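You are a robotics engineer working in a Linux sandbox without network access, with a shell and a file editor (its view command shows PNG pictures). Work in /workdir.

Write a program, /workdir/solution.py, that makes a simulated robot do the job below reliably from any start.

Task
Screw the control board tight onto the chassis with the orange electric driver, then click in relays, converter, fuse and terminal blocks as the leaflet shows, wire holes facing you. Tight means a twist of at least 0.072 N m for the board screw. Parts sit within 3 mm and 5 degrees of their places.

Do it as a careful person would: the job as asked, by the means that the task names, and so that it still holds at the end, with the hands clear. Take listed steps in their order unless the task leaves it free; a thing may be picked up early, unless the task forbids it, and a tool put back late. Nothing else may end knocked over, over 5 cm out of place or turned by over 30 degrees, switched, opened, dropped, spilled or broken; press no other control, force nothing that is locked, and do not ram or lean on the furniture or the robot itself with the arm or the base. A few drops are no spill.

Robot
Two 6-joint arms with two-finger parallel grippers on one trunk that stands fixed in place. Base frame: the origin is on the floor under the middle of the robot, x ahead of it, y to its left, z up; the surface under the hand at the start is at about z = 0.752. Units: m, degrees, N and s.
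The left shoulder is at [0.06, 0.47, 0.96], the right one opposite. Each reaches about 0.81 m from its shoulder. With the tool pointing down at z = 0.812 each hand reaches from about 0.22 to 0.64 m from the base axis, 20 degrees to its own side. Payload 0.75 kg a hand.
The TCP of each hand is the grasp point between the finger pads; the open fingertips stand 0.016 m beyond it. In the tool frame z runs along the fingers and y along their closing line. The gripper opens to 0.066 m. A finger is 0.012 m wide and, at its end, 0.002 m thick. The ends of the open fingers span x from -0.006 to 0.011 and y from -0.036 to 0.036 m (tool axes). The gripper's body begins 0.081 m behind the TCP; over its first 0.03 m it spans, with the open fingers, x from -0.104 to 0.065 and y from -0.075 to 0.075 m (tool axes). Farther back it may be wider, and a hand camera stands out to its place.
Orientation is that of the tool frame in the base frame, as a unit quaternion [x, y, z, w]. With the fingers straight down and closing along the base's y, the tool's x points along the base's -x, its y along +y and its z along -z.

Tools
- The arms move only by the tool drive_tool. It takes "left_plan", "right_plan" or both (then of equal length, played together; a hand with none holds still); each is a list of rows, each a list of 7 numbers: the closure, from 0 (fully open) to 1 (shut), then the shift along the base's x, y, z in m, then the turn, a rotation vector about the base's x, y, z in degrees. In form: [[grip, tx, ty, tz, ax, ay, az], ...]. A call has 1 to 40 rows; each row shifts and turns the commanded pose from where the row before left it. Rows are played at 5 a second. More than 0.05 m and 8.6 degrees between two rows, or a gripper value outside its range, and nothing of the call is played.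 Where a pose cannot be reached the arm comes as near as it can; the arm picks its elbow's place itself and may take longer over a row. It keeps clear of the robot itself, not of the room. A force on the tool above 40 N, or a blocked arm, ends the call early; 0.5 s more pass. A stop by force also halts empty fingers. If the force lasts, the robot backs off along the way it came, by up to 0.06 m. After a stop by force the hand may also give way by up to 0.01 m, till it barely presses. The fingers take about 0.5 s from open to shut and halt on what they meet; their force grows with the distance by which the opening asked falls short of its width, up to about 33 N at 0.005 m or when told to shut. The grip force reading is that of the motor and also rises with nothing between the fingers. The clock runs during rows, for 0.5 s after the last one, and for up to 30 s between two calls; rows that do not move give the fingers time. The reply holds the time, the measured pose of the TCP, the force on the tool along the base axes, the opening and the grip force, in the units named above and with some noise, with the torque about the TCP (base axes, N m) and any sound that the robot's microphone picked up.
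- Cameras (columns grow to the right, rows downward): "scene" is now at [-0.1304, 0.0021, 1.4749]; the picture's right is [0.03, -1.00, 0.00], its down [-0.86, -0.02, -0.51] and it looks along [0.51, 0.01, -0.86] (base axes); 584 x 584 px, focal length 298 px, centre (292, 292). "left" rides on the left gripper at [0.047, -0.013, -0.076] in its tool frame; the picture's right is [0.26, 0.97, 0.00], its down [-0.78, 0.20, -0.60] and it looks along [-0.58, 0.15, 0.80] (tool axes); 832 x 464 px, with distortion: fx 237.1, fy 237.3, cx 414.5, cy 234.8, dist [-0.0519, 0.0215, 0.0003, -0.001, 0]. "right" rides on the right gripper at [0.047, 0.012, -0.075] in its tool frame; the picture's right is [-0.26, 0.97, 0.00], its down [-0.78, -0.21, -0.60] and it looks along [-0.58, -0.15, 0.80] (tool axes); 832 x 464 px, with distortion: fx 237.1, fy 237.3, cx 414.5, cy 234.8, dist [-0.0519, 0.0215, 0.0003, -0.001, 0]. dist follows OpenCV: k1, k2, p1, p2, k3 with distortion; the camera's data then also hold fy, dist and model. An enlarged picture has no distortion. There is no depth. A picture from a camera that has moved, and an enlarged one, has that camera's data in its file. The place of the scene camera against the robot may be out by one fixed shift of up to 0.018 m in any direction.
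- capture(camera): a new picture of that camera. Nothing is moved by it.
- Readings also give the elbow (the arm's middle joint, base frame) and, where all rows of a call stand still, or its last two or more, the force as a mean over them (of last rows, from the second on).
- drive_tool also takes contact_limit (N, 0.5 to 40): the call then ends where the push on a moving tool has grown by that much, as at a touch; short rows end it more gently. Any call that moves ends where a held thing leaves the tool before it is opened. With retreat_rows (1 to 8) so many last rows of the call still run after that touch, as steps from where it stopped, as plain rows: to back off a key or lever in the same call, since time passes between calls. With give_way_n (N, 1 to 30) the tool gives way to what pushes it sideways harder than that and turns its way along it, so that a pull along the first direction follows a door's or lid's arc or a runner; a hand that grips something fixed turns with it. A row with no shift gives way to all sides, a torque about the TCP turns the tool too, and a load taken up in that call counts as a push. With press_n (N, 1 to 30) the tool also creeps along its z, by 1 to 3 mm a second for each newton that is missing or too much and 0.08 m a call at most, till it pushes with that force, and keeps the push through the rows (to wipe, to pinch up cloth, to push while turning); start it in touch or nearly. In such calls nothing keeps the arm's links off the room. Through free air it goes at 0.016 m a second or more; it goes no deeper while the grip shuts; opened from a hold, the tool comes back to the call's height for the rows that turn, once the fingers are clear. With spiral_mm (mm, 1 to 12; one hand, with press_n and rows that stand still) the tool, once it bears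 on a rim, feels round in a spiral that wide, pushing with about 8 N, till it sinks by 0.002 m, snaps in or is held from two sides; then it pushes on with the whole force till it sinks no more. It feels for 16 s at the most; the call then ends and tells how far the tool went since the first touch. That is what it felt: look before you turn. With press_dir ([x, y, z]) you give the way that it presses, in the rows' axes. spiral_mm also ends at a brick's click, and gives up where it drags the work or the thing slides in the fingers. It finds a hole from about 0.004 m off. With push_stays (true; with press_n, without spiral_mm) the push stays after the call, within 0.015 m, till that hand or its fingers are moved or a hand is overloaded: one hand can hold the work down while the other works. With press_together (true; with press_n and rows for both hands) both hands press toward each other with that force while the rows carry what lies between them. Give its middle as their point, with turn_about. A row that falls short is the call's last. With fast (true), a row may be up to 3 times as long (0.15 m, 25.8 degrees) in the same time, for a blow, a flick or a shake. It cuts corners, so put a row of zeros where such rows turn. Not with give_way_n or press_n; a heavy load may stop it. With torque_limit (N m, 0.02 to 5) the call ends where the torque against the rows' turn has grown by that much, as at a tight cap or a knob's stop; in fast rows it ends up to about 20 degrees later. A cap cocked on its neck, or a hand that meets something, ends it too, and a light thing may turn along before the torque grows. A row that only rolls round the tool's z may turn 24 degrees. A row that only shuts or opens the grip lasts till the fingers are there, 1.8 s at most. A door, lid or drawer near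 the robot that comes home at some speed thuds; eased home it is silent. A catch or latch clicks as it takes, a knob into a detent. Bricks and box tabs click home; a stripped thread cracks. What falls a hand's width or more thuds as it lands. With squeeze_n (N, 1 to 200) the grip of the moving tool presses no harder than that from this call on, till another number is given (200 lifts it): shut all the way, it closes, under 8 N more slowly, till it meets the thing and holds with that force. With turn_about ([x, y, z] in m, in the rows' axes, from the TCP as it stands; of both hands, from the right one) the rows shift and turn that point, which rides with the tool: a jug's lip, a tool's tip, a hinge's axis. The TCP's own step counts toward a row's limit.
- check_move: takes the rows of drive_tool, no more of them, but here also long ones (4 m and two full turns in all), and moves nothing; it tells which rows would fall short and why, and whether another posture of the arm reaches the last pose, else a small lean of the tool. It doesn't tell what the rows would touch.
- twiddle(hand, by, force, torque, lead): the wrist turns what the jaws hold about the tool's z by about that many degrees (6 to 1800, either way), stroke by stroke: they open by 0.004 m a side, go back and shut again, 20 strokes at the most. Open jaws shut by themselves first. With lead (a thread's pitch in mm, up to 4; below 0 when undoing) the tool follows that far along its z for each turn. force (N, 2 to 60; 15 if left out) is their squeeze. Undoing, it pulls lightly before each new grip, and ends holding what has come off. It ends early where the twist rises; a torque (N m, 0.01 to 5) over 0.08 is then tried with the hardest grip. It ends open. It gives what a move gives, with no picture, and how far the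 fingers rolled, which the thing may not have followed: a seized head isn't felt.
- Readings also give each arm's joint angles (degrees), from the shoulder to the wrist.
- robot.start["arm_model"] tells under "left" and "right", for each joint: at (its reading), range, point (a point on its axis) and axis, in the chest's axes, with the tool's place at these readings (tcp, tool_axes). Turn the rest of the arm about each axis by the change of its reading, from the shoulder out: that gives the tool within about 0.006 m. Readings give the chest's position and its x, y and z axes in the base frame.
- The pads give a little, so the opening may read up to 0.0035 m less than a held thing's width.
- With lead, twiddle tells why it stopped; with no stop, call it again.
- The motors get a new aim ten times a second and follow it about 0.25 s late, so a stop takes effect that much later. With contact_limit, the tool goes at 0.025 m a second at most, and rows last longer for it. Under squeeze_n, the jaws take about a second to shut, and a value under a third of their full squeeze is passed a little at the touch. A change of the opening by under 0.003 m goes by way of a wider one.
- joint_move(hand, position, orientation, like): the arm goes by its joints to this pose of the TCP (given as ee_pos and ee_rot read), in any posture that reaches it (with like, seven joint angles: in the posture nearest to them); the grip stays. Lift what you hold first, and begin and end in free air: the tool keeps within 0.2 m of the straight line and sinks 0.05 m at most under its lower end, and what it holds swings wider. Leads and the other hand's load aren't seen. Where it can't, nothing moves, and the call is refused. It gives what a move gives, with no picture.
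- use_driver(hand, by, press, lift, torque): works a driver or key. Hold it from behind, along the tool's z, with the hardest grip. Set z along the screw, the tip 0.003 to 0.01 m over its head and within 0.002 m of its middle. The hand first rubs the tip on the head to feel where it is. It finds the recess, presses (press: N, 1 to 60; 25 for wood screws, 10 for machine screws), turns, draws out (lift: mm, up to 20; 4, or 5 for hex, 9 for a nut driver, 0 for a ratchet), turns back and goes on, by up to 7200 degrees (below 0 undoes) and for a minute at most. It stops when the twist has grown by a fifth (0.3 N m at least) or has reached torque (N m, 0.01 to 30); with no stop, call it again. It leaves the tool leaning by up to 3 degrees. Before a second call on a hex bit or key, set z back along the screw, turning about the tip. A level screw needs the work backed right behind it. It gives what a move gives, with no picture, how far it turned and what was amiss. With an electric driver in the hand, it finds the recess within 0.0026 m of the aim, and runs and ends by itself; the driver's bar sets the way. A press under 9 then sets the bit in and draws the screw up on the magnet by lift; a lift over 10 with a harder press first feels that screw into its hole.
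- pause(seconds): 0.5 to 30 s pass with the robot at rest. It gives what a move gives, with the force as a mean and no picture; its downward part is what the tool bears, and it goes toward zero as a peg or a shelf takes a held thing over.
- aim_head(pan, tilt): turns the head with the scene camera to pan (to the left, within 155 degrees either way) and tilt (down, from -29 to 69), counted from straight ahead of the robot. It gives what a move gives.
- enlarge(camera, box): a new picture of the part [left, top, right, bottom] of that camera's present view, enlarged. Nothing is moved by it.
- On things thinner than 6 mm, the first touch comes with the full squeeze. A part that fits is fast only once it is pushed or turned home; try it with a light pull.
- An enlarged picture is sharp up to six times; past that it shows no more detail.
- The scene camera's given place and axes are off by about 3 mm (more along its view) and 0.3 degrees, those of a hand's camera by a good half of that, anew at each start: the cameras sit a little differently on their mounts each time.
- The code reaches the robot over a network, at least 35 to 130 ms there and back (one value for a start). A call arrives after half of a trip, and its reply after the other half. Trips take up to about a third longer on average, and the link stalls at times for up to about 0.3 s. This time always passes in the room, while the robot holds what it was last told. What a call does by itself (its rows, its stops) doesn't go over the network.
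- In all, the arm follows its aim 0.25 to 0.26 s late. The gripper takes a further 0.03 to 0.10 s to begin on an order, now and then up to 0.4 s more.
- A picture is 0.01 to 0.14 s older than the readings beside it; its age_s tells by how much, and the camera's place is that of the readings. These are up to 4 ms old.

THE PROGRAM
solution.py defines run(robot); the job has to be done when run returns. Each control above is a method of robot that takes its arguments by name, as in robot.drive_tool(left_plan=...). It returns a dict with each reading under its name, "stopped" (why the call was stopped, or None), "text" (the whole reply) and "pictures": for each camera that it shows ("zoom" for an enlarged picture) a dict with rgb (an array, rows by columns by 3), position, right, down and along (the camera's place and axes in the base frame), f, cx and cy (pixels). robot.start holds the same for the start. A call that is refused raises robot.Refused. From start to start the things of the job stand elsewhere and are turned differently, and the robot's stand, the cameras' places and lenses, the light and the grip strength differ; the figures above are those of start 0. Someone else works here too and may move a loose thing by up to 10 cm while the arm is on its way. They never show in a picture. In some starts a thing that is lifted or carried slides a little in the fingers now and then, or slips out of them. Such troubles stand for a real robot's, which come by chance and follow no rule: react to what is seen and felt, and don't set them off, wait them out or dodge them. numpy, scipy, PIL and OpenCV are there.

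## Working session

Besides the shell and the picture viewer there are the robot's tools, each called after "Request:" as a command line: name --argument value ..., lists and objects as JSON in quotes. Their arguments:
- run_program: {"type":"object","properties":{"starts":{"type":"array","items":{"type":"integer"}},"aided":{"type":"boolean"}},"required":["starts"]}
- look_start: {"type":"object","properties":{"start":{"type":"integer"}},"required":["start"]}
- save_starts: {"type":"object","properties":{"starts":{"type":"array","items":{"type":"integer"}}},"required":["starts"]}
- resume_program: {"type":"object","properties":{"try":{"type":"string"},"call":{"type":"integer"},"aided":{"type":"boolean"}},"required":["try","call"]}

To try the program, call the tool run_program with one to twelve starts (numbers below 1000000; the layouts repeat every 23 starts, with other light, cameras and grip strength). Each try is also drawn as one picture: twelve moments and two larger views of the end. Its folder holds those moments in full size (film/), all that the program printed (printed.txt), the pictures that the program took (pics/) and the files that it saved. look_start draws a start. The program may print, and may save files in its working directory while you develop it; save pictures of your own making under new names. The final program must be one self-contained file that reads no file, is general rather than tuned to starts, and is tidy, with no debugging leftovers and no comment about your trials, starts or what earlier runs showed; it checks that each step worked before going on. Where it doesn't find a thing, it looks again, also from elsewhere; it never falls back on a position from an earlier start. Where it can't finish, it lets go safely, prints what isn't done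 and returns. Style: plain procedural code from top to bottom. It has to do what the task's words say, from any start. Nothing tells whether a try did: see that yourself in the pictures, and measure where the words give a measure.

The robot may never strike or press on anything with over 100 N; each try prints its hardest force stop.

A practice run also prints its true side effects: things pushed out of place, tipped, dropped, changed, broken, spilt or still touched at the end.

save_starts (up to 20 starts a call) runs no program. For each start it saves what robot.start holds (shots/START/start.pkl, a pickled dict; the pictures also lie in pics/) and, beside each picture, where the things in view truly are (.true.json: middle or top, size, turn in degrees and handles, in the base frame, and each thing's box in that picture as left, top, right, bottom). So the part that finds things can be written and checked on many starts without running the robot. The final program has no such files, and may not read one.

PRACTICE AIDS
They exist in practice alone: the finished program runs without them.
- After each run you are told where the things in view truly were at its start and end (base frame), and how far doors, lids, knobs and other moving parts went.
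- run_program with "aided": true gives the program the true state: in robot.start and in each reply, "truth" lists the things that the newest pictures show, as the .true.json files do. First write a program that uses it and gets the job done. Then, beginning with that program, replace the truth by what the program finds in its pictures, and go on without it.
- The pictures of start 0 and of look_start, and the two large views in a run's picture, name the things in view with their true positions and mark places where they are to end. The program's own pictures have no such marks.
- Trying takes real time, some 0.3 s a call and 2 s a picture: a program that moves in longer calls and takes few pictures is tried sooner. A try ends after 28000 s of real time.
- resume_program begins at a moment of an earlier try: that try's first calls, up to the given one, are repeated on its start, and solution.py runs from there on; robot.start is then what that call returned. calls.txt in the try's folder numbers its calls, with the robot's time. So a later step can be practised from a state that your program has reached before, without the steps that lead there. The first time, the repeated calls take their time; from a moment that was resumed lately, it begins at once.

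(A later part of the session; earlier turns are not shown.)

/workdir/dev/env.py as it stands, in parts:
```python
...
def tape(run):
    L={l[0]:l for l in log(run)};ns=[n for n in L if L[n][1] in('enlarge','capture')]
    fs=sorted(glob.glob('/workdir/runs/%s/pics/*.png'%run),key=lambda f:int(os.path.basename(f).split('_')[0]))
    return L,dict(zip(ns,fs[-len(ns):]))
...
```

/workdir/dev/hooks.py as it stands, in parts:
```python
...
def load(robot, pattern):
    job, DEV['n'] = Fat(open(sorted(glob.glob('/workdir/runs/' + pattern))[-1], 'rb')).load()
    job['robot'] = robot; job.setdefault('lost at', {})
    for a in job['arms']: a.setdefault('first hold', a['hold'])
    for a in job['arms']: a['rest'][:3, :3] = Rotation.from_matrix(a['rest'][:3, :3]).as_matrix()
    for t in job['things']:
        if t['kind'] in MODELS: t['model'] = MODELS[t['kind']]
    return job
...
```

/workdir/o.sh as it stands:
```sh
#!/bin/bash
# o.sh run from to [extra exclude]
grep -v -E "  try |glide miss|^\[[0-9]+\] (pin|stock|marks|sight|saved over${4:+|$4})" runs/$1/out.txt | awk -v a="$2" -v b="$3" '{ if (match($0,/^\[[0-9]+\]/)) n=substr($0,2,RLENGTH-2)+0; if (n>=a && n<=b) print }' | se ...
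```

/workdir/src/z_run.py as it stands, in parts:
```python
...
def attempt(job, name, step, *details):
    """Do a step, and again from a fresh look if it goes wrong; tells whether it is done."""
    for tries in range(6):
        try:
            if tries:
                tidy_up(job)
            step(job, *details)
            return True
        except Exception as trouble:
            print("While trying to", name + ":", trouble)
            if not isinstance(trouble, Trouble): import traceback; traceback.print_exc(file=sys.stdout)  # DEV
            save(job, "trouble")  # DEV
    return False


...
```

```bash
cd /workdir && cat dev/hooks.py dev/full.py dev/env.py; cat d.sh; ls runs | tail -8; ls runs/028_start71 | head -30
```

```text
import pickle, time, sys, os, glob
np.set_printoptions(precision=2, suppress=True, linewidth=220)
DEV = {'n': 0, 'k': 0, 'sk': True}
def note(*a):
    print('[%d]' % DEV['n'], *['%.3g' % x if isinstance(x, (float, np.floating)) else x for x in a])
def draw(pic, model, frame, im=None, sc=1, blockers=()):
    if im is None: im = cv2.resize(np.clip(pic['rgb'][:, :, ::-1], 0, 255).astype(np.uint8), None, fx=sc, fy=sc, interpolation=cv2.INTER_CUBIC)
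    keep, found, n, w = match_edges(pic, model, frame, 3, blockers)
    uv = project(pic, carry(frame, model['edges'][keep, AT]))
    for a, b, c in zip(uv, found, w):
        ok = c > 0.3 and norm(a - b) < 1.3
        cv2.circle(im, tuple((((a + .5) * sc - .5) * 8).round().astype(int).tolist()), 7, (255, 0, 255) if ok else (0, 0, 255), -1, cv2.LINE_AA, 3)
    return im
def sketch(job, pic, model, frame, blockers=()):
    if isinstance(DEV['sk'], list): DEV['sk'].append(draw(pic, model, frame, blockers=blockers))
    elif DEV['sk']:
        DEV['k'] += 1
        cv2.imwrite('sk_%04d_%03d.jpg' % (DEV['n'], DEV['k']), draw(pic, model, frame, blockers=blockers), [cv2.IMWRITE_JPEG_QUALITY, 85])
class Rec:
    def __init__(s, robot):
        s.robot = robot; s.start = robot.start; s.Refused = robot.Refused; s.r = robot.start; s.f = open('log2.pkl', 'wb'); s.truth = list(robot.start.get('truth', []))
    def __getattr__(s, name):
        def call(**k):
            t = time.time(); r = getattr(s.robot, name)(**k); DEV['n'] += 1
            if 'left_ee_pos' in r: s.r = r
            if r.get('truth'): s.truth = r['truth']
            pickle.dump((DEV['n'], name, k, {a: b for a, b in r.items() if a != 'pictures'}, time.time() - t), s.f); s.f.flush()
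            extra = {a: b for a, b in r.items() if not a.startswith(('left', 'right', 'chest', 'head')) and 'times;' not in a and a not in ('t', 'text', 'pictures', 'truth', 'taken', 'stops so far') and b is not None}
            if 'out of reach' in r.get('text', ''): extra['oor'] = [l for l in r['text'].split('\n') if 'out of reach' in l]
            if extra: print('   #', DEV['n'], name, extra)
            return r
        return call
class Slim(pickle.Pickler):
    def persistent_id(s, o):
        if isinstance(o, dict):
            for k, m in MODELS.items():
                if o is m: return ('m', k)
        if isinstance(o, Rec): return ('r', 0)
        if isinstance(o, np.ndarray) and o.size > 200000: return ('a', o.shape)
class Fat(pickle.Unpickler):
    def persistent_load(s, p): return MODELS[p[1]] if p[0] == 'm' else None if p[0] == 'r' else np.full(p[1], 255, np.uint8)
def save(job, tag):
    Slim(open('job_%04d_%s.pkl' % (DEV['n'], tag.replace(' ', '_')), 'wb')).dump((job, DEV['n']))
    note('saved', tag, 't=%.0f' % job['robot'].r['t'], 'cpu=%.0f' % time.process_time())
def snapped(f):
    def g(job, *a, **k):
        if isinstance(job['robot'], Rec): Slim(open('fn_%04d_%s.pkl' % (DEV['n'], f.__name__), 'wb')).dump((job, a, k))
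        return f(job, *a, **k)
    return g
for _n in ('look_closely', 'measure_load', 'see_seated', 'sight', 'survey', 'take'): globals()[_n] = snapped(globals()[_n])
def load(robot, pattern):
    job, DEV['n'] = Fat(open(sorted(glob.glob('/workdir/runs/' + pattern))[-1], 'rb')).load()
    job['robot'] = robot; job.setdefault('lost at', {})
    for a in job['arms']: a.setdefault('first hold', a['hold'])
    for a in job['arms']: a['rest'][:3, :3] = Rotation.from_matrix(a['rest'][:3, :3]).as_matrix()
    for t in job['things']:
        if t['kind'] in MODELS: t['model'] = MODELS[t['kind']]
    return job
def begin(robot):
    sys.stdout = open('out.txt', 'w', buffering=1)
    return Rec(robot)
def sketch_all(job, p):
    if DEV['sk'] is False: return
    im = None
    for t in standing(job)[1:]: im = draw(p, t['model'], t['frame'], im, 1, blockers_for(job, [t]))
    if isinstance(DEV['sk'], list): return DEV['sk'].append(im)
    cv2.imwrite('survey_%04d.jpg' % DEV['n'], im)

import traceback, json
def run(robot):
    real = sys.stdout
    robot = begin(robot)
    cfg = json.load(open('/workdir/dev/cfg.json'))
    if robot.start['t'] > 0: job = load(robot, cfg['resume'])
    else: job = new_job(robot); job['at'] = 0
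    steps = steps_of(job)[:cfg.get('upto', 99)]
    try:
        if robot.start['t'] > 0 and cfg.get('tidy'): tidy_up(job)
        while job['at'] < len(steps):
            note('STEP', job['at'], steps[job['at']][0])
            if not attempt(job, *steps[job['at']]): break
            job['at'] += 1; save(job, 'step%02d' % job['at'])
        stand_down(job)
    except Exception:
        traceback.print_exc(file=sys.stdout); save(job, 'crash')
    save(job, 'end')
    sys.stdout = real
    print('done', job['at'], 'of', len(steps))
    print(''.join([l for l in open('out.txt') if l.startswith(('While', 'Traceback'))][:8]))
import glob,sys
sys.path.insert(0,'/workdir/dev')
for f in sorted(glob.glob('/workdir/src/[a-z]_*.py'))+['/workdir/dev/hooks.py']: exec(compile(open(f).read(),f,'exec'))
DEV['sk']=False
def bgr(p): return np.clip(p['rgb'][:,:,::-1],0,255).astype(np.uint8)
def show(name,ims,cols=1,sc=1):
    ims=[cv2.resize(i,None,fx=sc,fy=sc,interpolation=cv2.INTER_CUBIC if sc>1 else cv2.INTER_AREA) for i in ims]
    H=max(i.shape[0] for i in ims);W=max(i.shape[1] for i in ims)
    ims=[cv2.copyMakeBorder(i,0,H-i.shape[0],0,W-i.shape[1],0) for i in ims]
    while len(ims)%cols: ims.append(ims[0]*0)
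    cv2.imwrite('/workdir/view/'+name+'.jpg',np.vstack([np.hstack(ims[i:i+cols]) for i in range(0,len(ims),cols)]),[cv2.IMWRITE_JPEG_QUALITY,88])
def pk(p): return Fat(open(sorted(glob.glob('/workdir/runs/'+p))[-1],'rb')).load()
def log(run):
    f=open(sorted(glob.glob('/workdir/runs/'+run+'/log2.pkl'))[-1],'rb');L=[]
    while True:
        try: L.append(pickle.load(f))
        except EOFError: return L
def adjust(make,P,pics,frame,sig=spread(0.3,0.05),reaches=(10,8,6,5,4,3,3),free=None,prior=0.05,blockers=()):
    """fit the numbers P of a model make(**P); each picture may shift by sig"""
    ks=free or list(P);P=dict(P);F0=frame if isinstance(frame,list) else [frame]*len(pics);T=list(F0)
    for reach in reaches:
        M=make(**P);D=[]
        for k in ks:
            e=make(**dict(P,**{k:P[k]+1e-4}))['edges'];D.append((e[:,AT]-M['edges'][:,AT])/1e-4 if len(e)==len(M['edges']) else 0*M['edges'][:,AT])
        D=np.stack(D,-1);H=np.eye(len(ks))*prior;g=np.zeros(len(ks));sh=[]
        for i,pic in enumerate(pics):
            r=fit([pic],M,T[i],sig,(reach,),blockers,prior=F0[i]);T[i]=F=r['frame'];sh.append(r['share'])
            keep,found,n,w=match_edges(pic,M,F,reach,blockers)
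            if not len(keep): continue
            pts=carry(F,M['edges'][keep,AT]);loc=carry(inverse(pic['frame']),pts)
            pull=(np.c_[n,-(n*loc[:,:2]).sum(1)/loc[:,2]]*pic['f']/loc[:,2:])@pic['frame'][:3,:3].T
            A=np.c_[pull,np.cross(pts-F0[i][:3,3],pull)];B=np.einsum('ni,nik->nk',pull@F[:3,:3],D[keep]);m=((found-project(pic,pts))*n).sum(1)
            w=w/(1+(m/(reach/2.5))**2)**2
            U=np.linalg.inv(A.T@(A*w[:,None])+np.diag(sig**-2.));W=B.T@(A*w[:,None])
            H+=B.T@(B*w[:,None])-W@U@W.T;g+=B.T@(w*m)-W@U@(A.T@(w*m)-twist_between(F0[i],F)/sig**2)
        for k,d in zip(ks,np.linalg.solve(H,g)): P[k]+=d
    print({k:round(float(P[k]),2) for k in ks},np.array(sh))
    return P,T
def cast(pic,uv,point,normal):
    e=pic['frame'][:3,3];w=rays(pic,uv);return e+w*(((point-e)@normal)/(w@normal))[...,None]
import json
def fromfile(f,frame,g):
    p=json.load(open(f[:-4]+'.json'));p['rgb']=cv2.imread(f)[:,:,::-1];return as_picture(p,given_frame(p) if frame is None else frame,g)
def rectify(p,F,z,xr,yr,s=8):
    xs=np.arange(xr[1],xr[0],-1/s);ys=np.arange(yr[1],yr[0],-1/s);A,B=np.meshgrid(xs,ys,indexing='ij')
    im=np.clip(255*(np.clip(sample(p['rgb'],project(p,carry(F,np.stack([A,B,A*0+z],-1)*MM))),0,255)/255)**.6,0,255).astype(np.uint8)[:,:,::-1].copy()
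    for x in range(int(np.ceil(xr[0]/10))*10,xr[1],10): v=int((xr[1]-x)*s);im[v:v+1,::5]=(255,0,255);cv2.putText(im,str(x),(0,v),0,.4,(0,255,255))
    for y in range(int(np.ceil(yr[0]/10))*10,yr[1],10): u=int((yr[1]-y)*s);im[::5,u:u+1]=(255,0,255);cv2.putText(im,str(y),(u,10),0,.4,(0,255,255))
    return im

import functools,io,contextlib
@functools.lru_cache(None)
def tape(run):
    L={l[0]:l for l in log(run)};ns=[n for n in L if L[n][1] in('enlarge','capture')]
    fs=sorted(glob.glob('/workdir/runs/%s/pics/*.png'%run),key=lambda f:int(os.path.basename(f).split('_')[0]))
    return L,dict(zip(ns,fs[-len(ns):]))
class Tape:
    Refused=KeyError
    def __init__(s,run): s.L,s.P=tape(run)
    def __getattr__(s,name):
        def call(**k):
            DEV['n']+=1;n=DEV['n'];assert s.L[n][1]==name,(n,name,s.L[n][1]);r=dict(s.L[n][3])
            if n in s.P:
                assert k['camera']==s.L[n][2]['camera']
                p=json.load(open(s.P[n][:-4]+'.json'));p['rgb']=cv2.imread(s.P[n])[:,:,::-1];r['pictures']={'zoom':p,k['camera']:p}
            return r
        return call
def snaps(runs,name):
    return [(f.split('/')[-2],int(f.split('/')[-1][3:7])) for f in sorted(glob.glob('/workdir/runs/%s/fn_*_%s.pkl'%(runs,name)))]
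def snap(run,n,name):
    n=max(m for _,m in snaps(run,name) if m<=n)
    job,a,k=pk('%s/fn_%04d_%s.pkl'%(run,n,name));job['robot']=Tape(run);job.setdefault('lost at',{});DEV['n']=n
    for x in job['arms']: x.setdefault('first hold',x['hold'])
    return job,a,k
def replay(run,n,name):
    job,a,k=snap(run,n,name)
    try: r=globals()[name](job,*a,**k)
    except Trouble as e: r=e;print('Trouble',e)
    return job,a,r
def quiet(): return contextlib.redirect_stdout(io.StringIO())
def true_at(run,n,name,near=None):
    L=tape(run)[0]
    for m in range(n,0,-1):
        T=[t for t in (L[m][3].get('truth') or [] if m in L else []) if name in t['name'] and (near is None or norm(np.array(t['centre'])-near)<0.05)]
        if T: return T[0] if near is None else min(T,key=lambda t:norm(np.array(t['centre'])-near))
#!/bin/bash
./o.sh $1 $2 $3 "push|found|ring|settle${4:+|$4}" | awk '/\] drive /{printf "%s%s/%s ", (d?"":"  drive " $1 " "), $3, $NF; d=1; next} {if(d)print ""; d=0; print}' | sed 's/np.float64//g; s/\] \([0-9-]\)/ \1/g' | cut -c1-300
027_start24
027_start25
027_start32
027_start34
028_start63
028_start70
028_start71
028_start74
calls.txt
film
film.png
fn_0006_survey.pkl
fn_0020_sight.pkl
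fn_0022_sight.pkl
fn_0024_sight.pkl
fn_0026_sight.pkl
fn_0031_sight.pkl
fn_0033_sight.pkl
fn_0035_sight.pkl
fn_0037_sight.pkl
fn_0038_take.pkl
fn_0039_sight.pkl
fn_0040_look_closely.pkl
fn_0049_sight.pkl
fn_0050_sight.pkl
fn_0051_measure_load.pkl
fn_0055_sight.pkl
fn_0056_measure_load.pkl
fn_0061_measure_load.pkl
fn_0065_measure_load.pkl
fn_0071_measure_load.pkl
fn_0076_see_seated.pkl
fn_0079_take.pkl
fn_0081_sight.pkl
fn_0082_look_closely.pkl
fn_0091_sight.pkl
fn_0093_sight.pkl
fn_0094_measure_load.pkl
```

```bash
cd /workdir && for r in runs/02[2-8]_*; do echo "== $r $(grep -c STEP $r/out.txt) steps"; grep -h '^While' $r/out.txt | sed 's/While trying to //' | cut -c1-130; done; cat runs/028_start71/printed.txt | tail -5
```

```text
== runs/022_start0 11 steps
click in the yellow relay at (48.3, 19): the yellow relay doesn't go in
click in the yellow relay at (48.3, -19): the yellow relay doesn't go in
click in the yellow relay at (48.3, -19): the yellow relay isn't where it was seen
click in the fuse at (-1.8, -55.3): the fuse doesn't go in
click in the fuse at (-1.8, -55.3): no hand can bring it to its place
click in the fuse at (-1.8, -55.3): no hand can bring it to its place
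click in the fuse at (-1.8, -55.3): no hand can bring it to its place
click in the fuse at (-1.8, -55.3): no hand can bring it to its place
click in the fuse at (-1.8, -55.3): no hand can bring it to its place
== runs/023_start0 0 steps
== runs/024_start0  steps
== runs/025_start46 23 steps
put the driver back: the driver doesn't go down its holder
click in the orange terminal block at (-57, -52.2): the orange terminal block doesn't click in
== runs/025_start49 9 steps
set a screw at (-63, -100): no hand can bring it to its place
set a screw at (-63, -100): no hand can bring it to its place
set a screw at (-63, -100): no hand can bring it to its place
set a screw at (-63, -100): no hand can bring it to its place
set a screw at (-63, -100): no hand can bring it to its place
set a screw at (-63, -100): no hand can bring it to its place
== runs/025_start52 23 steps
put the driver back: the right arm was stopped on its way
put the driver back: the right arm was stopped on its way
put the driver back: the right arm was stopped on its way
put the driver back: the right arm was stopped on its way
put the driver back: the right arm was stopped on its way
click in the yellow relay at (48.3, 19): the yellow relay isn't where it was seen
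== runs/025_start55 5 steps
seat the board: no board is to be seen
seat the board: no board is to be seen
seat the board: no board is to be seen
seat the board: no board is to be seen
seat the board: no board is to be seen
seat the board: no board is to be seen
== runs/026_start47 0 steps
== runs/026_start50 0 steps
== runs/026_start51 0 steps
== runs/026_start52 0 steps
== runs/026_start53 0 steps
== runs/026_start54 0 steps
== runs/026_start57 0 steps
== runs/026_start61 0 steps
== runs/027_start24 12 steps
tighten the screw at (-63, 100): the screw doesn't get tight
tighten the screw at (-63, 100): the screw doesn't get tight
tighten the screw at (-63, 100): the screw doesn't get tight
tighten the screw at (-63, 100): the screw doesn't get tight
tighten the screw at (-63, 100): the screw doesn't get tight
tighten the screw at (-63, 100): the screw doesn't get tight
== runs/027_start25 13 steps
set a screw at (-63, 100): the right hand doesn't reach
tighten the screw at (63, 100): the screw doesn't get tight
tighten the screw at (63, 100): the right arm was stopped on its way
tighten the screw at (63, 100): the right arm was stopped on its way
tighten the screw at (63, 100): the right arm was stopped on its way
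tighten the screw at (63, 100): the right arm was stopped on its way
tighten the screw at (63, 100): the right arm was stopped on its way
While clearing the right hand: the right arm was stopped on its way
== runs/027_start32 23 steps
tighten the screw at (63, 100): the right arm was stopped on its way
== runs/027_start34 23 steps
set a screw at (-63, -100): no hand can get at the screw
tighten the screw at (63, 100): the right arm was stopped on its way
click in the orange terminal block at (-57, -52.2): no hand can get at the orange terminal block
click in the orange terminal block at (-57, -52.2): no hand can get at the orange terminal block
click in the orange terminal block at (-57, -52.2): no orange terminal block is to be seen
click in the orange terminal block at (-57, -52.2): no hand can get at the orange terminal block
click in the orange terminal block at (-57, -52.2): no hand can get at the orange terminal block
click in the orange terminal block at (-57, -52.2): no orange terminal block is to be seen
== runs/028_start63 23 steps
set a screw at (63, 100): the screw isn't where it was seen
set a screw at (63, 100): the screw isn't where it was seen
set a screw at (-63, -100): the fingers didn't close on the screw as they should
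set a screw at (-63, -100): the screw isn't where it was seen
set a screw at (-63, -100): the screw isn't where it was seen
== runs/028_start70 23 steps
click in the orange terminal block at (-57, -52.2): the orange terminal block has left the right hand
click in the orange terminal block at (-57, -52.2): the left arm was stopped on its way
== runs/028_start71 23 steps
tighten the screw at (63, 100): the driver has left the left hand
== runs/028_start74 23 steps
done 23 of 23
While trying to tighten the screw at (63, 100): the driver has left the left hand
grep: runs/024_start0/out.txt: No such file or directory
grep: runs/024_start0/out.txt: No such file or directory
```

```bash
cd /workdir && ./d.sh 028_start71 312 332 "pin|sight"; cat > /tmp/a.py <<'E'
import sys; sys.path.insert(0,'/workdir/dev')
from env import *
L=tape('028_start71')[0]
for n in range(322,330):
    l=L[n];r=l[3]
    if 'left_ee_pos' in r: print(n,l[1],[(k,len(v)) if isinstance(v,list) else (k,v) for k,v in l[2].items()],r['t'],'L',r['left_ee_pos'],r['left_opening'],r['left_finger_force'],'R',r['right_ee_pos'],r['right_joint angles'])
print(L[325][3]['text'][-900:])
print(L[329][3]['text'][-700:])
E
python3 /tmp/a.py
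```

```text
[314] load 194 0.819 [-0.59 -1.43 0.04 0. -0.77 -0.31] tip [-0.88 -2.45 2.61]
[318] offered 65 1 [0.96 -0.85 -0.44 0.19 -0.14 -0.38]
[322] opening 41.6 42 [0.22 0.16 0.57 -0.08 -0.11 -0.12]
 # 325 drive_tool {'oor': ["right hand out of reach, approached as far as the arm can: row 11 (row 11: the arm can't take that pose from this posture; short by 0.015 m and 3.0 degrees)"]}
[325] out of step right [12.69 -10.62 126.96 -42.2 0.01 30.3 ] [-35.08 -28.65 110.35 0.59 86.63 -0.41]
[328] load 202 0.882 [-0.45 -0.15 -3.06 0.85 0.04 0.95] tip [-0.38 0.01 -3.13]
 # 329 drive_tool {'stopped': 'stopped in row 12 (left hand): the held thing left the tool; the commanded pose is now the measured one', 'heard': 'click', 'stopped in row 12 (left hand)': 'the held th
[329] out of step left [-50.95 8.1 103.71 -14.89 38.85 18.6 ] [-42.27 14.07 103.96 50.99 38.38 -79.29]
While trying to tighten the screw at (63, 100): the driver has left the left hand
[330] saved trouble t=443 cpu=56
322 drive_tool [('left_plan', 1)] 430.6 L [0.2867, 0.0021, 0.9617] 0.0416 21.6 R [0.2687, -0.0157, 1.0174] [52.3, 10.1, 0.0, 125.0, -46.9, -50.8, 31.3]
323 drive_tool [('right_plan', 1)] 431.7 L [0.2866, 0.0027, 0.9609] 0.0416 22.1 R [0.2684, -0.0156, 1.0187] [52.3, 10.0, 0.0, 125.0, -46.9, -50.9, 31.3]
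324 drive_tool [('right_plan', 8)] 433.9 L [0.2864, 0.0029, 0.9606] 0.0416 21.8 R [0.2634, -0.0856, 1.029] [43.9, 0.2, 0.0, 136.2, -54.7, -56.6, 34.2]
325 drive_tool [('right_plan', 23)] 437.2 L [0.2863, 0.0034, 0.9603] 0.0416 21.5 R [0.5005, -0.3709, 1.0442] [12.7, -10.6, 0.0, 126.9, -42.2, 0.0, 30.3]
326 pause [('seconds', 0.5)] 438.3 L [0.2863, 0.0035, 0.9603] 0.0416 22.4 R [0.5006, -0.371, 1.0447] [12.7, -10.6, 0.0, 126.9, -42.2, 0.0, 30.3]
329 drive_tool [('left_plan', 29)] 442.0 L [0.3371, 0.0773, 0.9669] 0.0 17.1 R [0.501, -0.3713, 1.0461] [12.7, -10.7, 0.0, 126.7, -41.9, 0.1, 30.2]
.653, 0.65, -0.278, 0.271]
left_contact_force: [0.9, -0.8, 0.2]
left_ft_torque: [0.0, 0.01, 0.02]
left_opening: 0.0416
left_finger_force: 21.5
left_joint angles: [54.8, 13.8, 0.0, 103.4, 49.6, 33.5, -70.8]
left_elbow: [0.1352, 0.364, 1.2369]
right_ee_pos: [0.5005, -0.3709, 1.0442]
right_ee_rot: [-0.181, 0.83, 0.004, 0.527]
right_contact_force: [1.1, -0.2, -1.5]
right_ft_torque: [0.01, -0.07, 0.11]
right_opening: 0.066
right_finger_force: 0.1
right_joint angles: [12.7, -10.6, 0.0, 126.9, -42.2, 0.0, 30.3]
right_elbow: [0.063, -0.4692, 1.266]
right hand out of reach, approached as far as the arm can: row 11 (row 11: the arm can't take that pose from this posture; short by 0.015 m and 3.0 degrees)
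right joints allow a turn about the tool's z of: [360.0, -330.0]
chest position: [-0.0001, 0.0001, 0.96]
chest axes: [[1.0, 0.0, 0.0], [0.0, 1.0, 0.0], [0.0, 0.0, 1.0]]
head pan, tilt: [0.1, 50.0]
ngles: [51.0, 8.2, 0.0, 103.7, 14.9, 38.8, -18.6]
left_elbow: [0.1241, 0.391, 1.249]
right_ee_pos: [0.501, -0.3713, 1.0461]
right_ee_rot: [-0.178, 0.829, 0.004, 0.529]
right_contact_force: [0.4, -0.1, 0.6]
right_ft_torque: [-0.03, 0.0, 0.02]
right_opening: 0.066
right_finger_force: 0.2
right_joint angles: [12.7, -10.7, 0.0, 126.7, -41.9, 0.1, 30.2]
right_elbow: [0.063, -0.4692, 1.266]
left joints allow a turn about the tool's z of: [150.0, -190.0]
chest position: [-0.0001, 0.0001, 0.96]
chest axes: [[1.0, 0.0, 0.0], [0.0, 1.0, 0.0], [0.0, 0.0, 1.0]]
head pan, tilt: [0.1, 50.0]
heard: click
stopped in row 12 (left hand): the held thing left the tool; the commanded pose is now the measured one
```

```bash
cd /workdir && for r in 028_start71 028_start74 028_start70 028_start63; do echo == $r; a=$(grep 'STEP 9 ' runs/$r/out.txt | sed 's/^\[\([0-9]*\)\].*/\1/'); b=$(grep 'STEP 13 ' runs/$r/out.txt | sed 's/^\[\([0-9]*\)\].*/\1/'); ./d.sh $r $a $b "pin|sight|glide|saved|near|close|other" | grep -E 'drive |tip|tight:' | cut -c1-260; done; python3 - <<'E'
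import glob,json,collections
c=collections.Counter()
for f in glob.glob('/workdir/shots/*/pics/*scene*.true.json')+glob.glob('/workdir/shots/*/*scene*.true.json'):
    d=json.load(open(f)); 
    d=d if isinstance(d,list) else d.get('things',d)
    for t in d:
        if 'electric' in t['name'] or 'bar' in t['name']: c[json.dumps({k:v for k,v in t.items() if k not in('centre','box','size','top','turned','middle','handles')})[:200]]+=1; last=t
print(c.most_common(6)); print(last)
E
```

```text
== 028_start71
[216] load 225 0.84 [0.28 -0.19 -0.02 -0.05 -0.52 -0.12] tip [0.12 -0.59 1.74]
[221] load 230 0.813 [-0.17 -0.02 0.19 -0.02 0.14 -0.01] tip [-0.12 -0.04 -0.29]
[223] tip 200 0.778 [0.18 0.18 -0.31]
  drive [228 6.28/0.0 5.11/-0.01 4.64/0.03 4.35/-0.03 3.81/0.04 3.24/0.0 2.81/0.03 2.19/0.02 1.7/0.04 1.26/-0.02 0.735/0.0 1.33/0.03 0.208/0.15 0.688/0.01 -0.376/-0.07 -0.0595/-0.03 -0.728/0.01] 
The screw at (-63, -100) is tight: it twists back with 0.14 N m.
[250] load 326 0.84 [-2.43 -0.39 0.02 -2.66 0.63 -0.08] tip [-2.24 0.13 -2.13]
[255] load 323 0.843 [-0.17 0.18 -0.08 -1.4 0.06 -0.04] tip [-0.15 0.45 -0.28]
[257] tip 217 0.801 [0.46 -0.49 0.28]
  drive [263 5.56/0.06 4.87/0.02 4.42/0.01 3.99/0.04 3.67/0.01 2.83/-0.02 2.57/0.02 1.82/-0.03 1.57/0.02 0.196/0.07 0.251/0.11 0.121/0.01 -0.319/0.02 -0.549/0.02 -0.364/-0.02 -0.608/0.13 -1.12/0.43 -0.593/0.04] 
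The screw at (63, -100) is tight: it twists back with 0.41 N m.
[289] load 231 0.755 [-1.93 0.51 -0.31 -0.71 -1.33 0.12] tip [-2.36 1.14 4.17]
[294] load 262 0.768 [-0.02 0.4 0.02 -0.27 -0.12 -0.05] tip [-0.06 0.31 0.42]
[296] tip 148 0.779 [-0.32 -0.2 -0.23]
  drive [301 7.07/0.05 6.39/-0.07 5.67/-0.02 4.99/0.12 4.22/-0.08 2.77/0.09 1.58/-0.07 1.57/0.27 1.25/0.18] 
The screw at (-63, 100) is tight: it twists back with 0.25 N m.
[314] load 194 0.819 [-0.59 -1.43 0.04 0. -0.77 -0.31] tip [-0.88 -2.45 2.61]
[328] load 202 0.882 [-0.45 -0.15 -3.06 0.85 0.04 0.95] tip [-0.38 0.01 -3.13]
[360] load 185 0.819 [0.26 -0.13 -0.22 0.05 0.54 0.85] tip [0.39 2.74 -2.07]
[371] load 217 0.792 [0.71 -0.17 0.18 -0.15 0.24 -0.12] tip [1.11 -0.12 -0.21]
[378] load 273 0.693 [-0.11 0.16 0.31 0.56 0.04 0.42] tip [-0.04 -0.07 0.24]
[383] load 284 0.74 [0.06 -0.08 -0.21 0.27 0.01 0.32] tip [0.07 -0. -0.22]
[385] tip 124 0.705 [0.24 0.59 0.41]
  drive [389 6.05/0.02 5.29/0.02 4.25/-0.28 4.16/-0.51 4.25/-0.02 3.33/-0.1 3.5/-0.06 2.31/-0.18 2.07/-0.07 2.25/-0.09 1.81/-0.02 1.58/0.04 1.62/0.14 1.16/-0.03 0.0769/-0.29 0.604/-0.03 -0.131/-0.46] 
The screw at (63, 100) is tight: it twists back with 0.14 N m.
== 028_start74
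[267] load 304 0.714 [1.07 -0.06 0.03 -0.08 -0.33 0.03] tip [0.99 0.04 0.98]
[272] load 321 0.713 [0.05 -0.05 -0.04 0.24 -0.06 -0.01] tip [0.04 -0.13 0.12]
[274] tip 245 0.809 [0.93 -0.72 -0.47]
  drive [277 5.89/0.04 5.6/0.03 5.33/0.03 4.91/0.02 4.47/0.04 4.23/-0.04 3.94/0.01 3.53/-0.02 3.24/-0.02 2.98/0.04 2.66/0.0 2.3/0.04 1.84/0.01 0.903/0.03 0.615/0.01 0.371/0.02 -0.0225/0.1 -0.402/0.01 0.195/0.04 -0.941/0.27 -0.195/0.04] 
The screw at (-63, -100) is tight: it twists back with 0.25 N m.
[305] load 360 0.818 [-3.23 -0.29 0.33 -0.43 0.76 -0.07] tip [-3.06 -0.41 -1.87]
[310] load 377 0.804 [0.24 0.06 -0.27 -0.44 -0.01 -0.06] tip [0.24 -0.03 -0.23]
[312] tip 255 0.876 [1.04 -0.87 0.44]
  drive [315 5.94/0.0 5.38/0.0 4.86/0.01 4.4/-0.02 3.37/0.02 2.87/-0.02 2.44/0.03 1.95/0.07 1.52/0.03 1.15/0.02 0.887/0.05 0.457/0.05 0.117/0.05 0.814/0.0 0.517/0.03 0.332/0.07 -0.711/0.28 -0.203/-0.11 -1.14/0.34 -1.38/0.26 -1.77/0.16 -1.24/-0.01] 
The screw at (63, -100) is tight: it twists back with 0.31 N m.
[345] load 354 0.783 [-2.3 0.26 0.53 -1.3 0.89 -0.22] tip [-2.13 -0.1 -1.97]
[350] load 378 0.781 [-0.39 -0.08 -0.17 -0.4 0.07 0.04] tip [-0.38 0.09 -0.36]
[352] tip 234 0.791 [0.74 -0.94 0.77]
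  drive [355 6.18/0.03 5.83/0.03 5.4/0.02 5.08/0.06 4.69/-0.03 4.2/0.0 3.88/-0.03 3.38/0.03 3.34/0.07 3.18/-0.03 2.95/0.05 2.5/-0.01 1.06/0.05 0.575/0.03 0.52/0.36 1.07/0.01] 
The screw at (-63, 100) is tight: it twists back with 0.33 N m.
[378] load 350 0.824 [-0.61 0.77 -0.33 -1.02 0.3 0.19] tip [-0.55 1.51 -1.13]
[383] load 358 0.833 [0.04 -0.17 0.13 -0.26 0.01 -0.11] tip [0.04 -0.45 0.11]
[385] tip 214 0.866 [0.17 -0.8 1.1 ]
  drive [388 5.94/0.0 5.16/-0.04 4.71/0.03 4.27/-0.04 3.39/0.0 2.9/0.0 2.45/0.03 1.57/-0.01 0.132/0.36 -0.268/0.38 -0.358/0.39 -0.454/0.11] 
The screw at (63, 100) is tight: it twists back with 0.39 N m.
== 028_start70
[219] load 292 0.809 [-0.01 0.03 -0.75 -0.52 -1.08 -0.06] tip [-2.17 0.9 2.24]
[224] load 310 0.824 [0.12 0.25 0.24 -0.08 0.04 -0.2 ] tip [0.2 -0.16 0.13]
[226] tip 183 0.779 [0.63 -0.35 0.34]
  drive [231 5.38/0.0 4.91/-0.01 4.55/0.07 4.03/-0.03 3.46/-0.02 3.15/0.05 2.43/-0.04 1.75/0.08 1.37/-0.02 -0.0851/0.06 0.503/-0.06 -0.35/0.42 -0.322/0.14 0.109/-0.07] 
The screw at (-63, -100) is tight: it twists back with 0.42 N m.
[252] load 309 0.873 [-1.07 -0.23 -0.28 -0.53 -1.8 -0.05] tip [-4.77 0.72 4.61]
[257] load 331 0.878 [-0.25 0.05 -0.49 -0.08 0.03 -0. ] tip [-0.18 0.21 -0.58]
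[259] tip 217 0.879 [0.19 0.09 0.07]
  drive [263 6.27/0.04 5.95/0.07 4.4/0.06 3.97/0.04 3.44/0.01 3.22/0.09 3.1/-0.02 2.62/0.0 2.12/-0.06 1.69/0.12 1.11/0.04 0.659/0.2 1.11/0.05] 
The screw at (63, -100) is tight: it twists back with 0.16 N m.
[284] load 340 0.844 [-0.67 -0.46 0.93 -0.41 -1.81 -0.24] tip [-4.51 -0.22 5.69]
[289] load 366 0.859 [0.07 -0.08 -0.72 -0.1 -0.1 -0.03] tip [-0.14 0.06 -0.46]
[291] tip 229 0.79 [0.45 0.17 -0.05]
  drive [294 6.27/0.02 5.89/0.01 5.4/0.05 4.82/0.01 4.35/0.03 3.79/0.05 3.45/0.01 3.13/-0.02 2.87/0.05 2.32/0.02 1.86/0.03 1.39/0.08 0.338/0.16 0.99/-0.03] 
The screw at (-63, 100) is tight: it twists back with 0.14 N m.
[312] load 220 0.876 [-0.21 -0.06 0.15 0.09 -0.55 0.07] tip [-1.42 -0.08 1.59]
[324] load 209 0.826 [-1.11 0.42 -1.5 -0.47 -0.11 0.39] tip [-1.3 1.85 -1.32]
[331] load 366 0.888 [0.18 -0.41 -0.26 0.68 -0.15 0.44] tip [-0.07 -0.8 0. ]
[336] load 381 0.87 [0.08 0.12 0.2 0.1 -0.01 0.09] tip [0.07 0.09 0.21]
[338] tip 218 0.79 [0.46 0.09 0.21]
  drive [342 5.13/-0.02 4.71/-0.01 4.25/-0.05 3.94/0.07 2.79/-0.02 2.06/0.03 1.38/-0.03 0.588/0.06 -0.225/0.25 -0.676/0.27 -1.13/0.03 -1.69/0.13 -2.19/0.18] 
[358] load 362 0.846 [-2.92 -0.06 -2.04 -1.07 0.45 -1.63] tip [-2.18 -1.04 -2.8 ]
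[364] tip 211 0.779 [-0.09 0.44 0.32]
  drive [370 1.04/0.06 -0.118/0.33 0.212/-0.01 -1.4/0.25 -2.08/0.02] 
[378] load 347 0.836 [-2.16 -0.45 -2.07 -0.69 -2.19 -1.07] tip [-5.69 -1.03 1.39]
[384] tip 211 0.79 [-0.08 0.41 0.37]
  drive [390 1.31/-0.03 1.29/0.02 0.845/0.01 -0.453/0.49 -1.07/0.04 -1.44/0.02 -1.98/0.33 -1.75/-0.03] 
The screw at (63, 100) is tight: it twists back with 0.47 N m.
== 028_start63
[383] load 252 0.728 [-0.59 0.42 0.05 -0.86 -0.86 -0.36] tip [-2.28 1.13 2.42]
[388] load 287 0.815 [0.36 -0.13 0.04 -0.53 -0.02 -0.35] tip [0.32 -0.03 0.09]
[390] tip 256 0.823 [-0.02 0.44 -0.17]
  drive [394 6.29/-0.06 5.75/-0.03 5.11/0.05 4.82/0.03 4.52/0.06 3.95/0.03 3.36/0.0 2.96/0.11 2.53/-0.06 1.87/0.06 1.75/-0.03 0.625/0.43 0.329/0.12 1.25/-0.05] 
The screw at (-63, -100) is tight: it twists back with 0.4 N m.
[415] load 326 0.786 [-0.3 -0.9 -0.16 -0.04 0.4 -0.13] tip [0.48 -1.19 -1.25]
[420] load 343 0.787 [-0.21 -0.08 -0.38 -0.32 0.09 0.15] tip [-0.04 0.94 -0.63]
[422] tip 257 0.811 [0.5 0.03 0.24]
  drive [425 5.61/0.04 4.53/0.06 3.91/0.0 3.43/0.04 2.85/0.01 2.02/-0.07 1.56/0.01 0.768/-0.06 0.441/0.08 0.0411/0.34 -0.276/0.09 0.457/-0.06] 
The screw at (63, -100) is tight: it twists back with 0.33 N m.
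[445] load 325 0.806 [-0.73 -0.75 0.11 0. -0.05 -0.15] tip [-0.82 -1.16 0.24]
[450] load 351 0.846 [-0.41 0.12 -0.35 -0.32 -0.07 -0.12] tip [-0.54 0.41 -0.17]
[452] tip 226 0.751 [0.55 -0.21 -0.02]
  drive [455 5.47/0.03 4.91/0.0 4.24/0.02 3.62/0.0 2.93/0.03 2.06/0.02 1.5/0.02 1.78/-0.02 0.547/0.14 1.37/-0.01 1.07/0.09 0.743/0.03 0.461/-0.04 -0.627/0.44 -1.18/0.04 -1.44/0.15 -1.98/0.24 -2.36/0.46] 
[476] load 325 0.763 [-2.63 -0.27 -1.86 -0.88 -0.59 -0.58] tip [-3.79 -0.11 -0.26]
[482] tip 229 0.79 [-0.33 0.23 0.4 ]
  drive [486 0.592/-0.02 0.149/0.13 -0.232/0.13 0.305/0.11 -0.967/0.39 -1.03/0.4 -1.48/0.4 -0.725/0.04] 
The screw at (-63, 100) is tight: it twists back with 0.33 N m.
[498] load 208 0.874 [-1.36 -0.16 -1.72 -0.98 -1.06 -0.36] tip [-3.46 0.84 1.07]
[512] load 225 0.889 [-0.58 -0.04 -2.29 -0.3 -0.07 -0.06] tip [-0.7 0.34 -2.17]
[519] load 327 0.794 [-0.04 0.18 -0.04 0.06 -0.01 0.04] tip [-0.06 0.15 -0.02]
[524] load 355 0.807 [-0.17 0.17 -0.05 -0.19 -0.08 -0.2 ] tip [-0.29 0.13 0.08]
[526] tip 248 0.864 [0.65 0.27 0.55]
  drive [530 5.76/0.11 5.26/0.01 4.77/-0.04 4.36/0.01 3.93/0.08 3.64/0.02 3.36/0.01 2.1/0.04 1.81/0.0 1.62/0.0 1.13/0.01 0.719/0.01 0.418/-0.01 0.153/0.41 0.676/0.08] 
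The screw at (63, 100) is tight: it twists back with 0.4 N m.
[('{"name": "electric cross screwdriver", "yaw": -90.0, "tilt": 0, "foot_top_z": [0.832, 0.966]}', 18), ('{"name": "way bar (green end pushed in: it drives in; red: o", "moves": "slides", "axis": [-1.0, 0.0, -0.01], "now": 0.005, "shut_open": [-0.005, 0.005]}', 4)]
{'name': 'electric cross screwdriver', 'centre': [0.574, -0.338, 0.899], 'size': [0.042, 0.042, 0.134], 'yaw': -90.0, 'tilt': 0, 'foot_top_z': [0.832, 0.966], 'box': [374, 226, 397, 264]}
```

```bash
cd /workdir && ./d.sh 028_start71 330 372 "pin|sight|glide" | cut -c1-200; ls runs/028_start71/sk_03[4-6]*; cat sk.py
```

```text
[330] saved trouble t=443 cpu=56
[345] driver plan right 8.08 [0. 0. 0.2 85 [100.0]
[349] close driver 107 107 1.21 [-7.2 2.56 7.47 1.25 -1.09 0.72]
[351] near 204 0.995 0.99 [0.05 0.36 0.82 -0.08 0.72 -0.03]
[356] opening 41.6 42 [0.52 1.04 0.65 -0.22 0.24 0.22]
[357] hand over 1.8 [0.28 0. 0.81 -15 [0. 0. 0.14] [-0. -0.71 -0.71]
[360] load 185 0.819 [0.26 -0.13 -0.22 0.05 0.54 0.85] tip [0.39 2.74 -2.07]
[364] offered 99 0.825 [0.07 -0.74 0.29 0.08 0.11 0.45]
[366] opening 41.6 42 [-1.06 -1.67 -0.42 0.41 -0.24 -0.49]
[371] load 217 0.792 [0.71 -0.17 0.18 -0.15 0.24 -0.12] tip [1.11 -0.12 -0.21]
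runs/028_start71/sk_0347_133.jpg
runs/028_start71/sk_0349_134.jpg
runs/028_start71/sk_0349_135.jpg
runs/028_start71/sk_0351_136.jpg
runs/028_start71/sk_0360_137.jpg
runs/028_start71/sk_0360_138.jpg
runs/028_start71/sk_0363_139.jpg
runs/028_start71/sk_0364_140.jpg
import sys,glob,cv2,numpy as np
# sk.py run cols scale pat...
exec(open('/workdir/dev/env.py').read())
run,cols,sc=sys.argv[1],int(sys.argv[2]),float(sys.argv[3])
fs=[f for p in sys.argv[4:] for f in sorted(glob.glob('runs/%s/%s*.jpg'%(run,p if p[0].isalpha() else 'sk_'+p.zfill(4))))]
print([f.split('/')[-1][:-4] for f in fs]);show('a',[cv2.imread(f) for f in fs],cols,sc)
```

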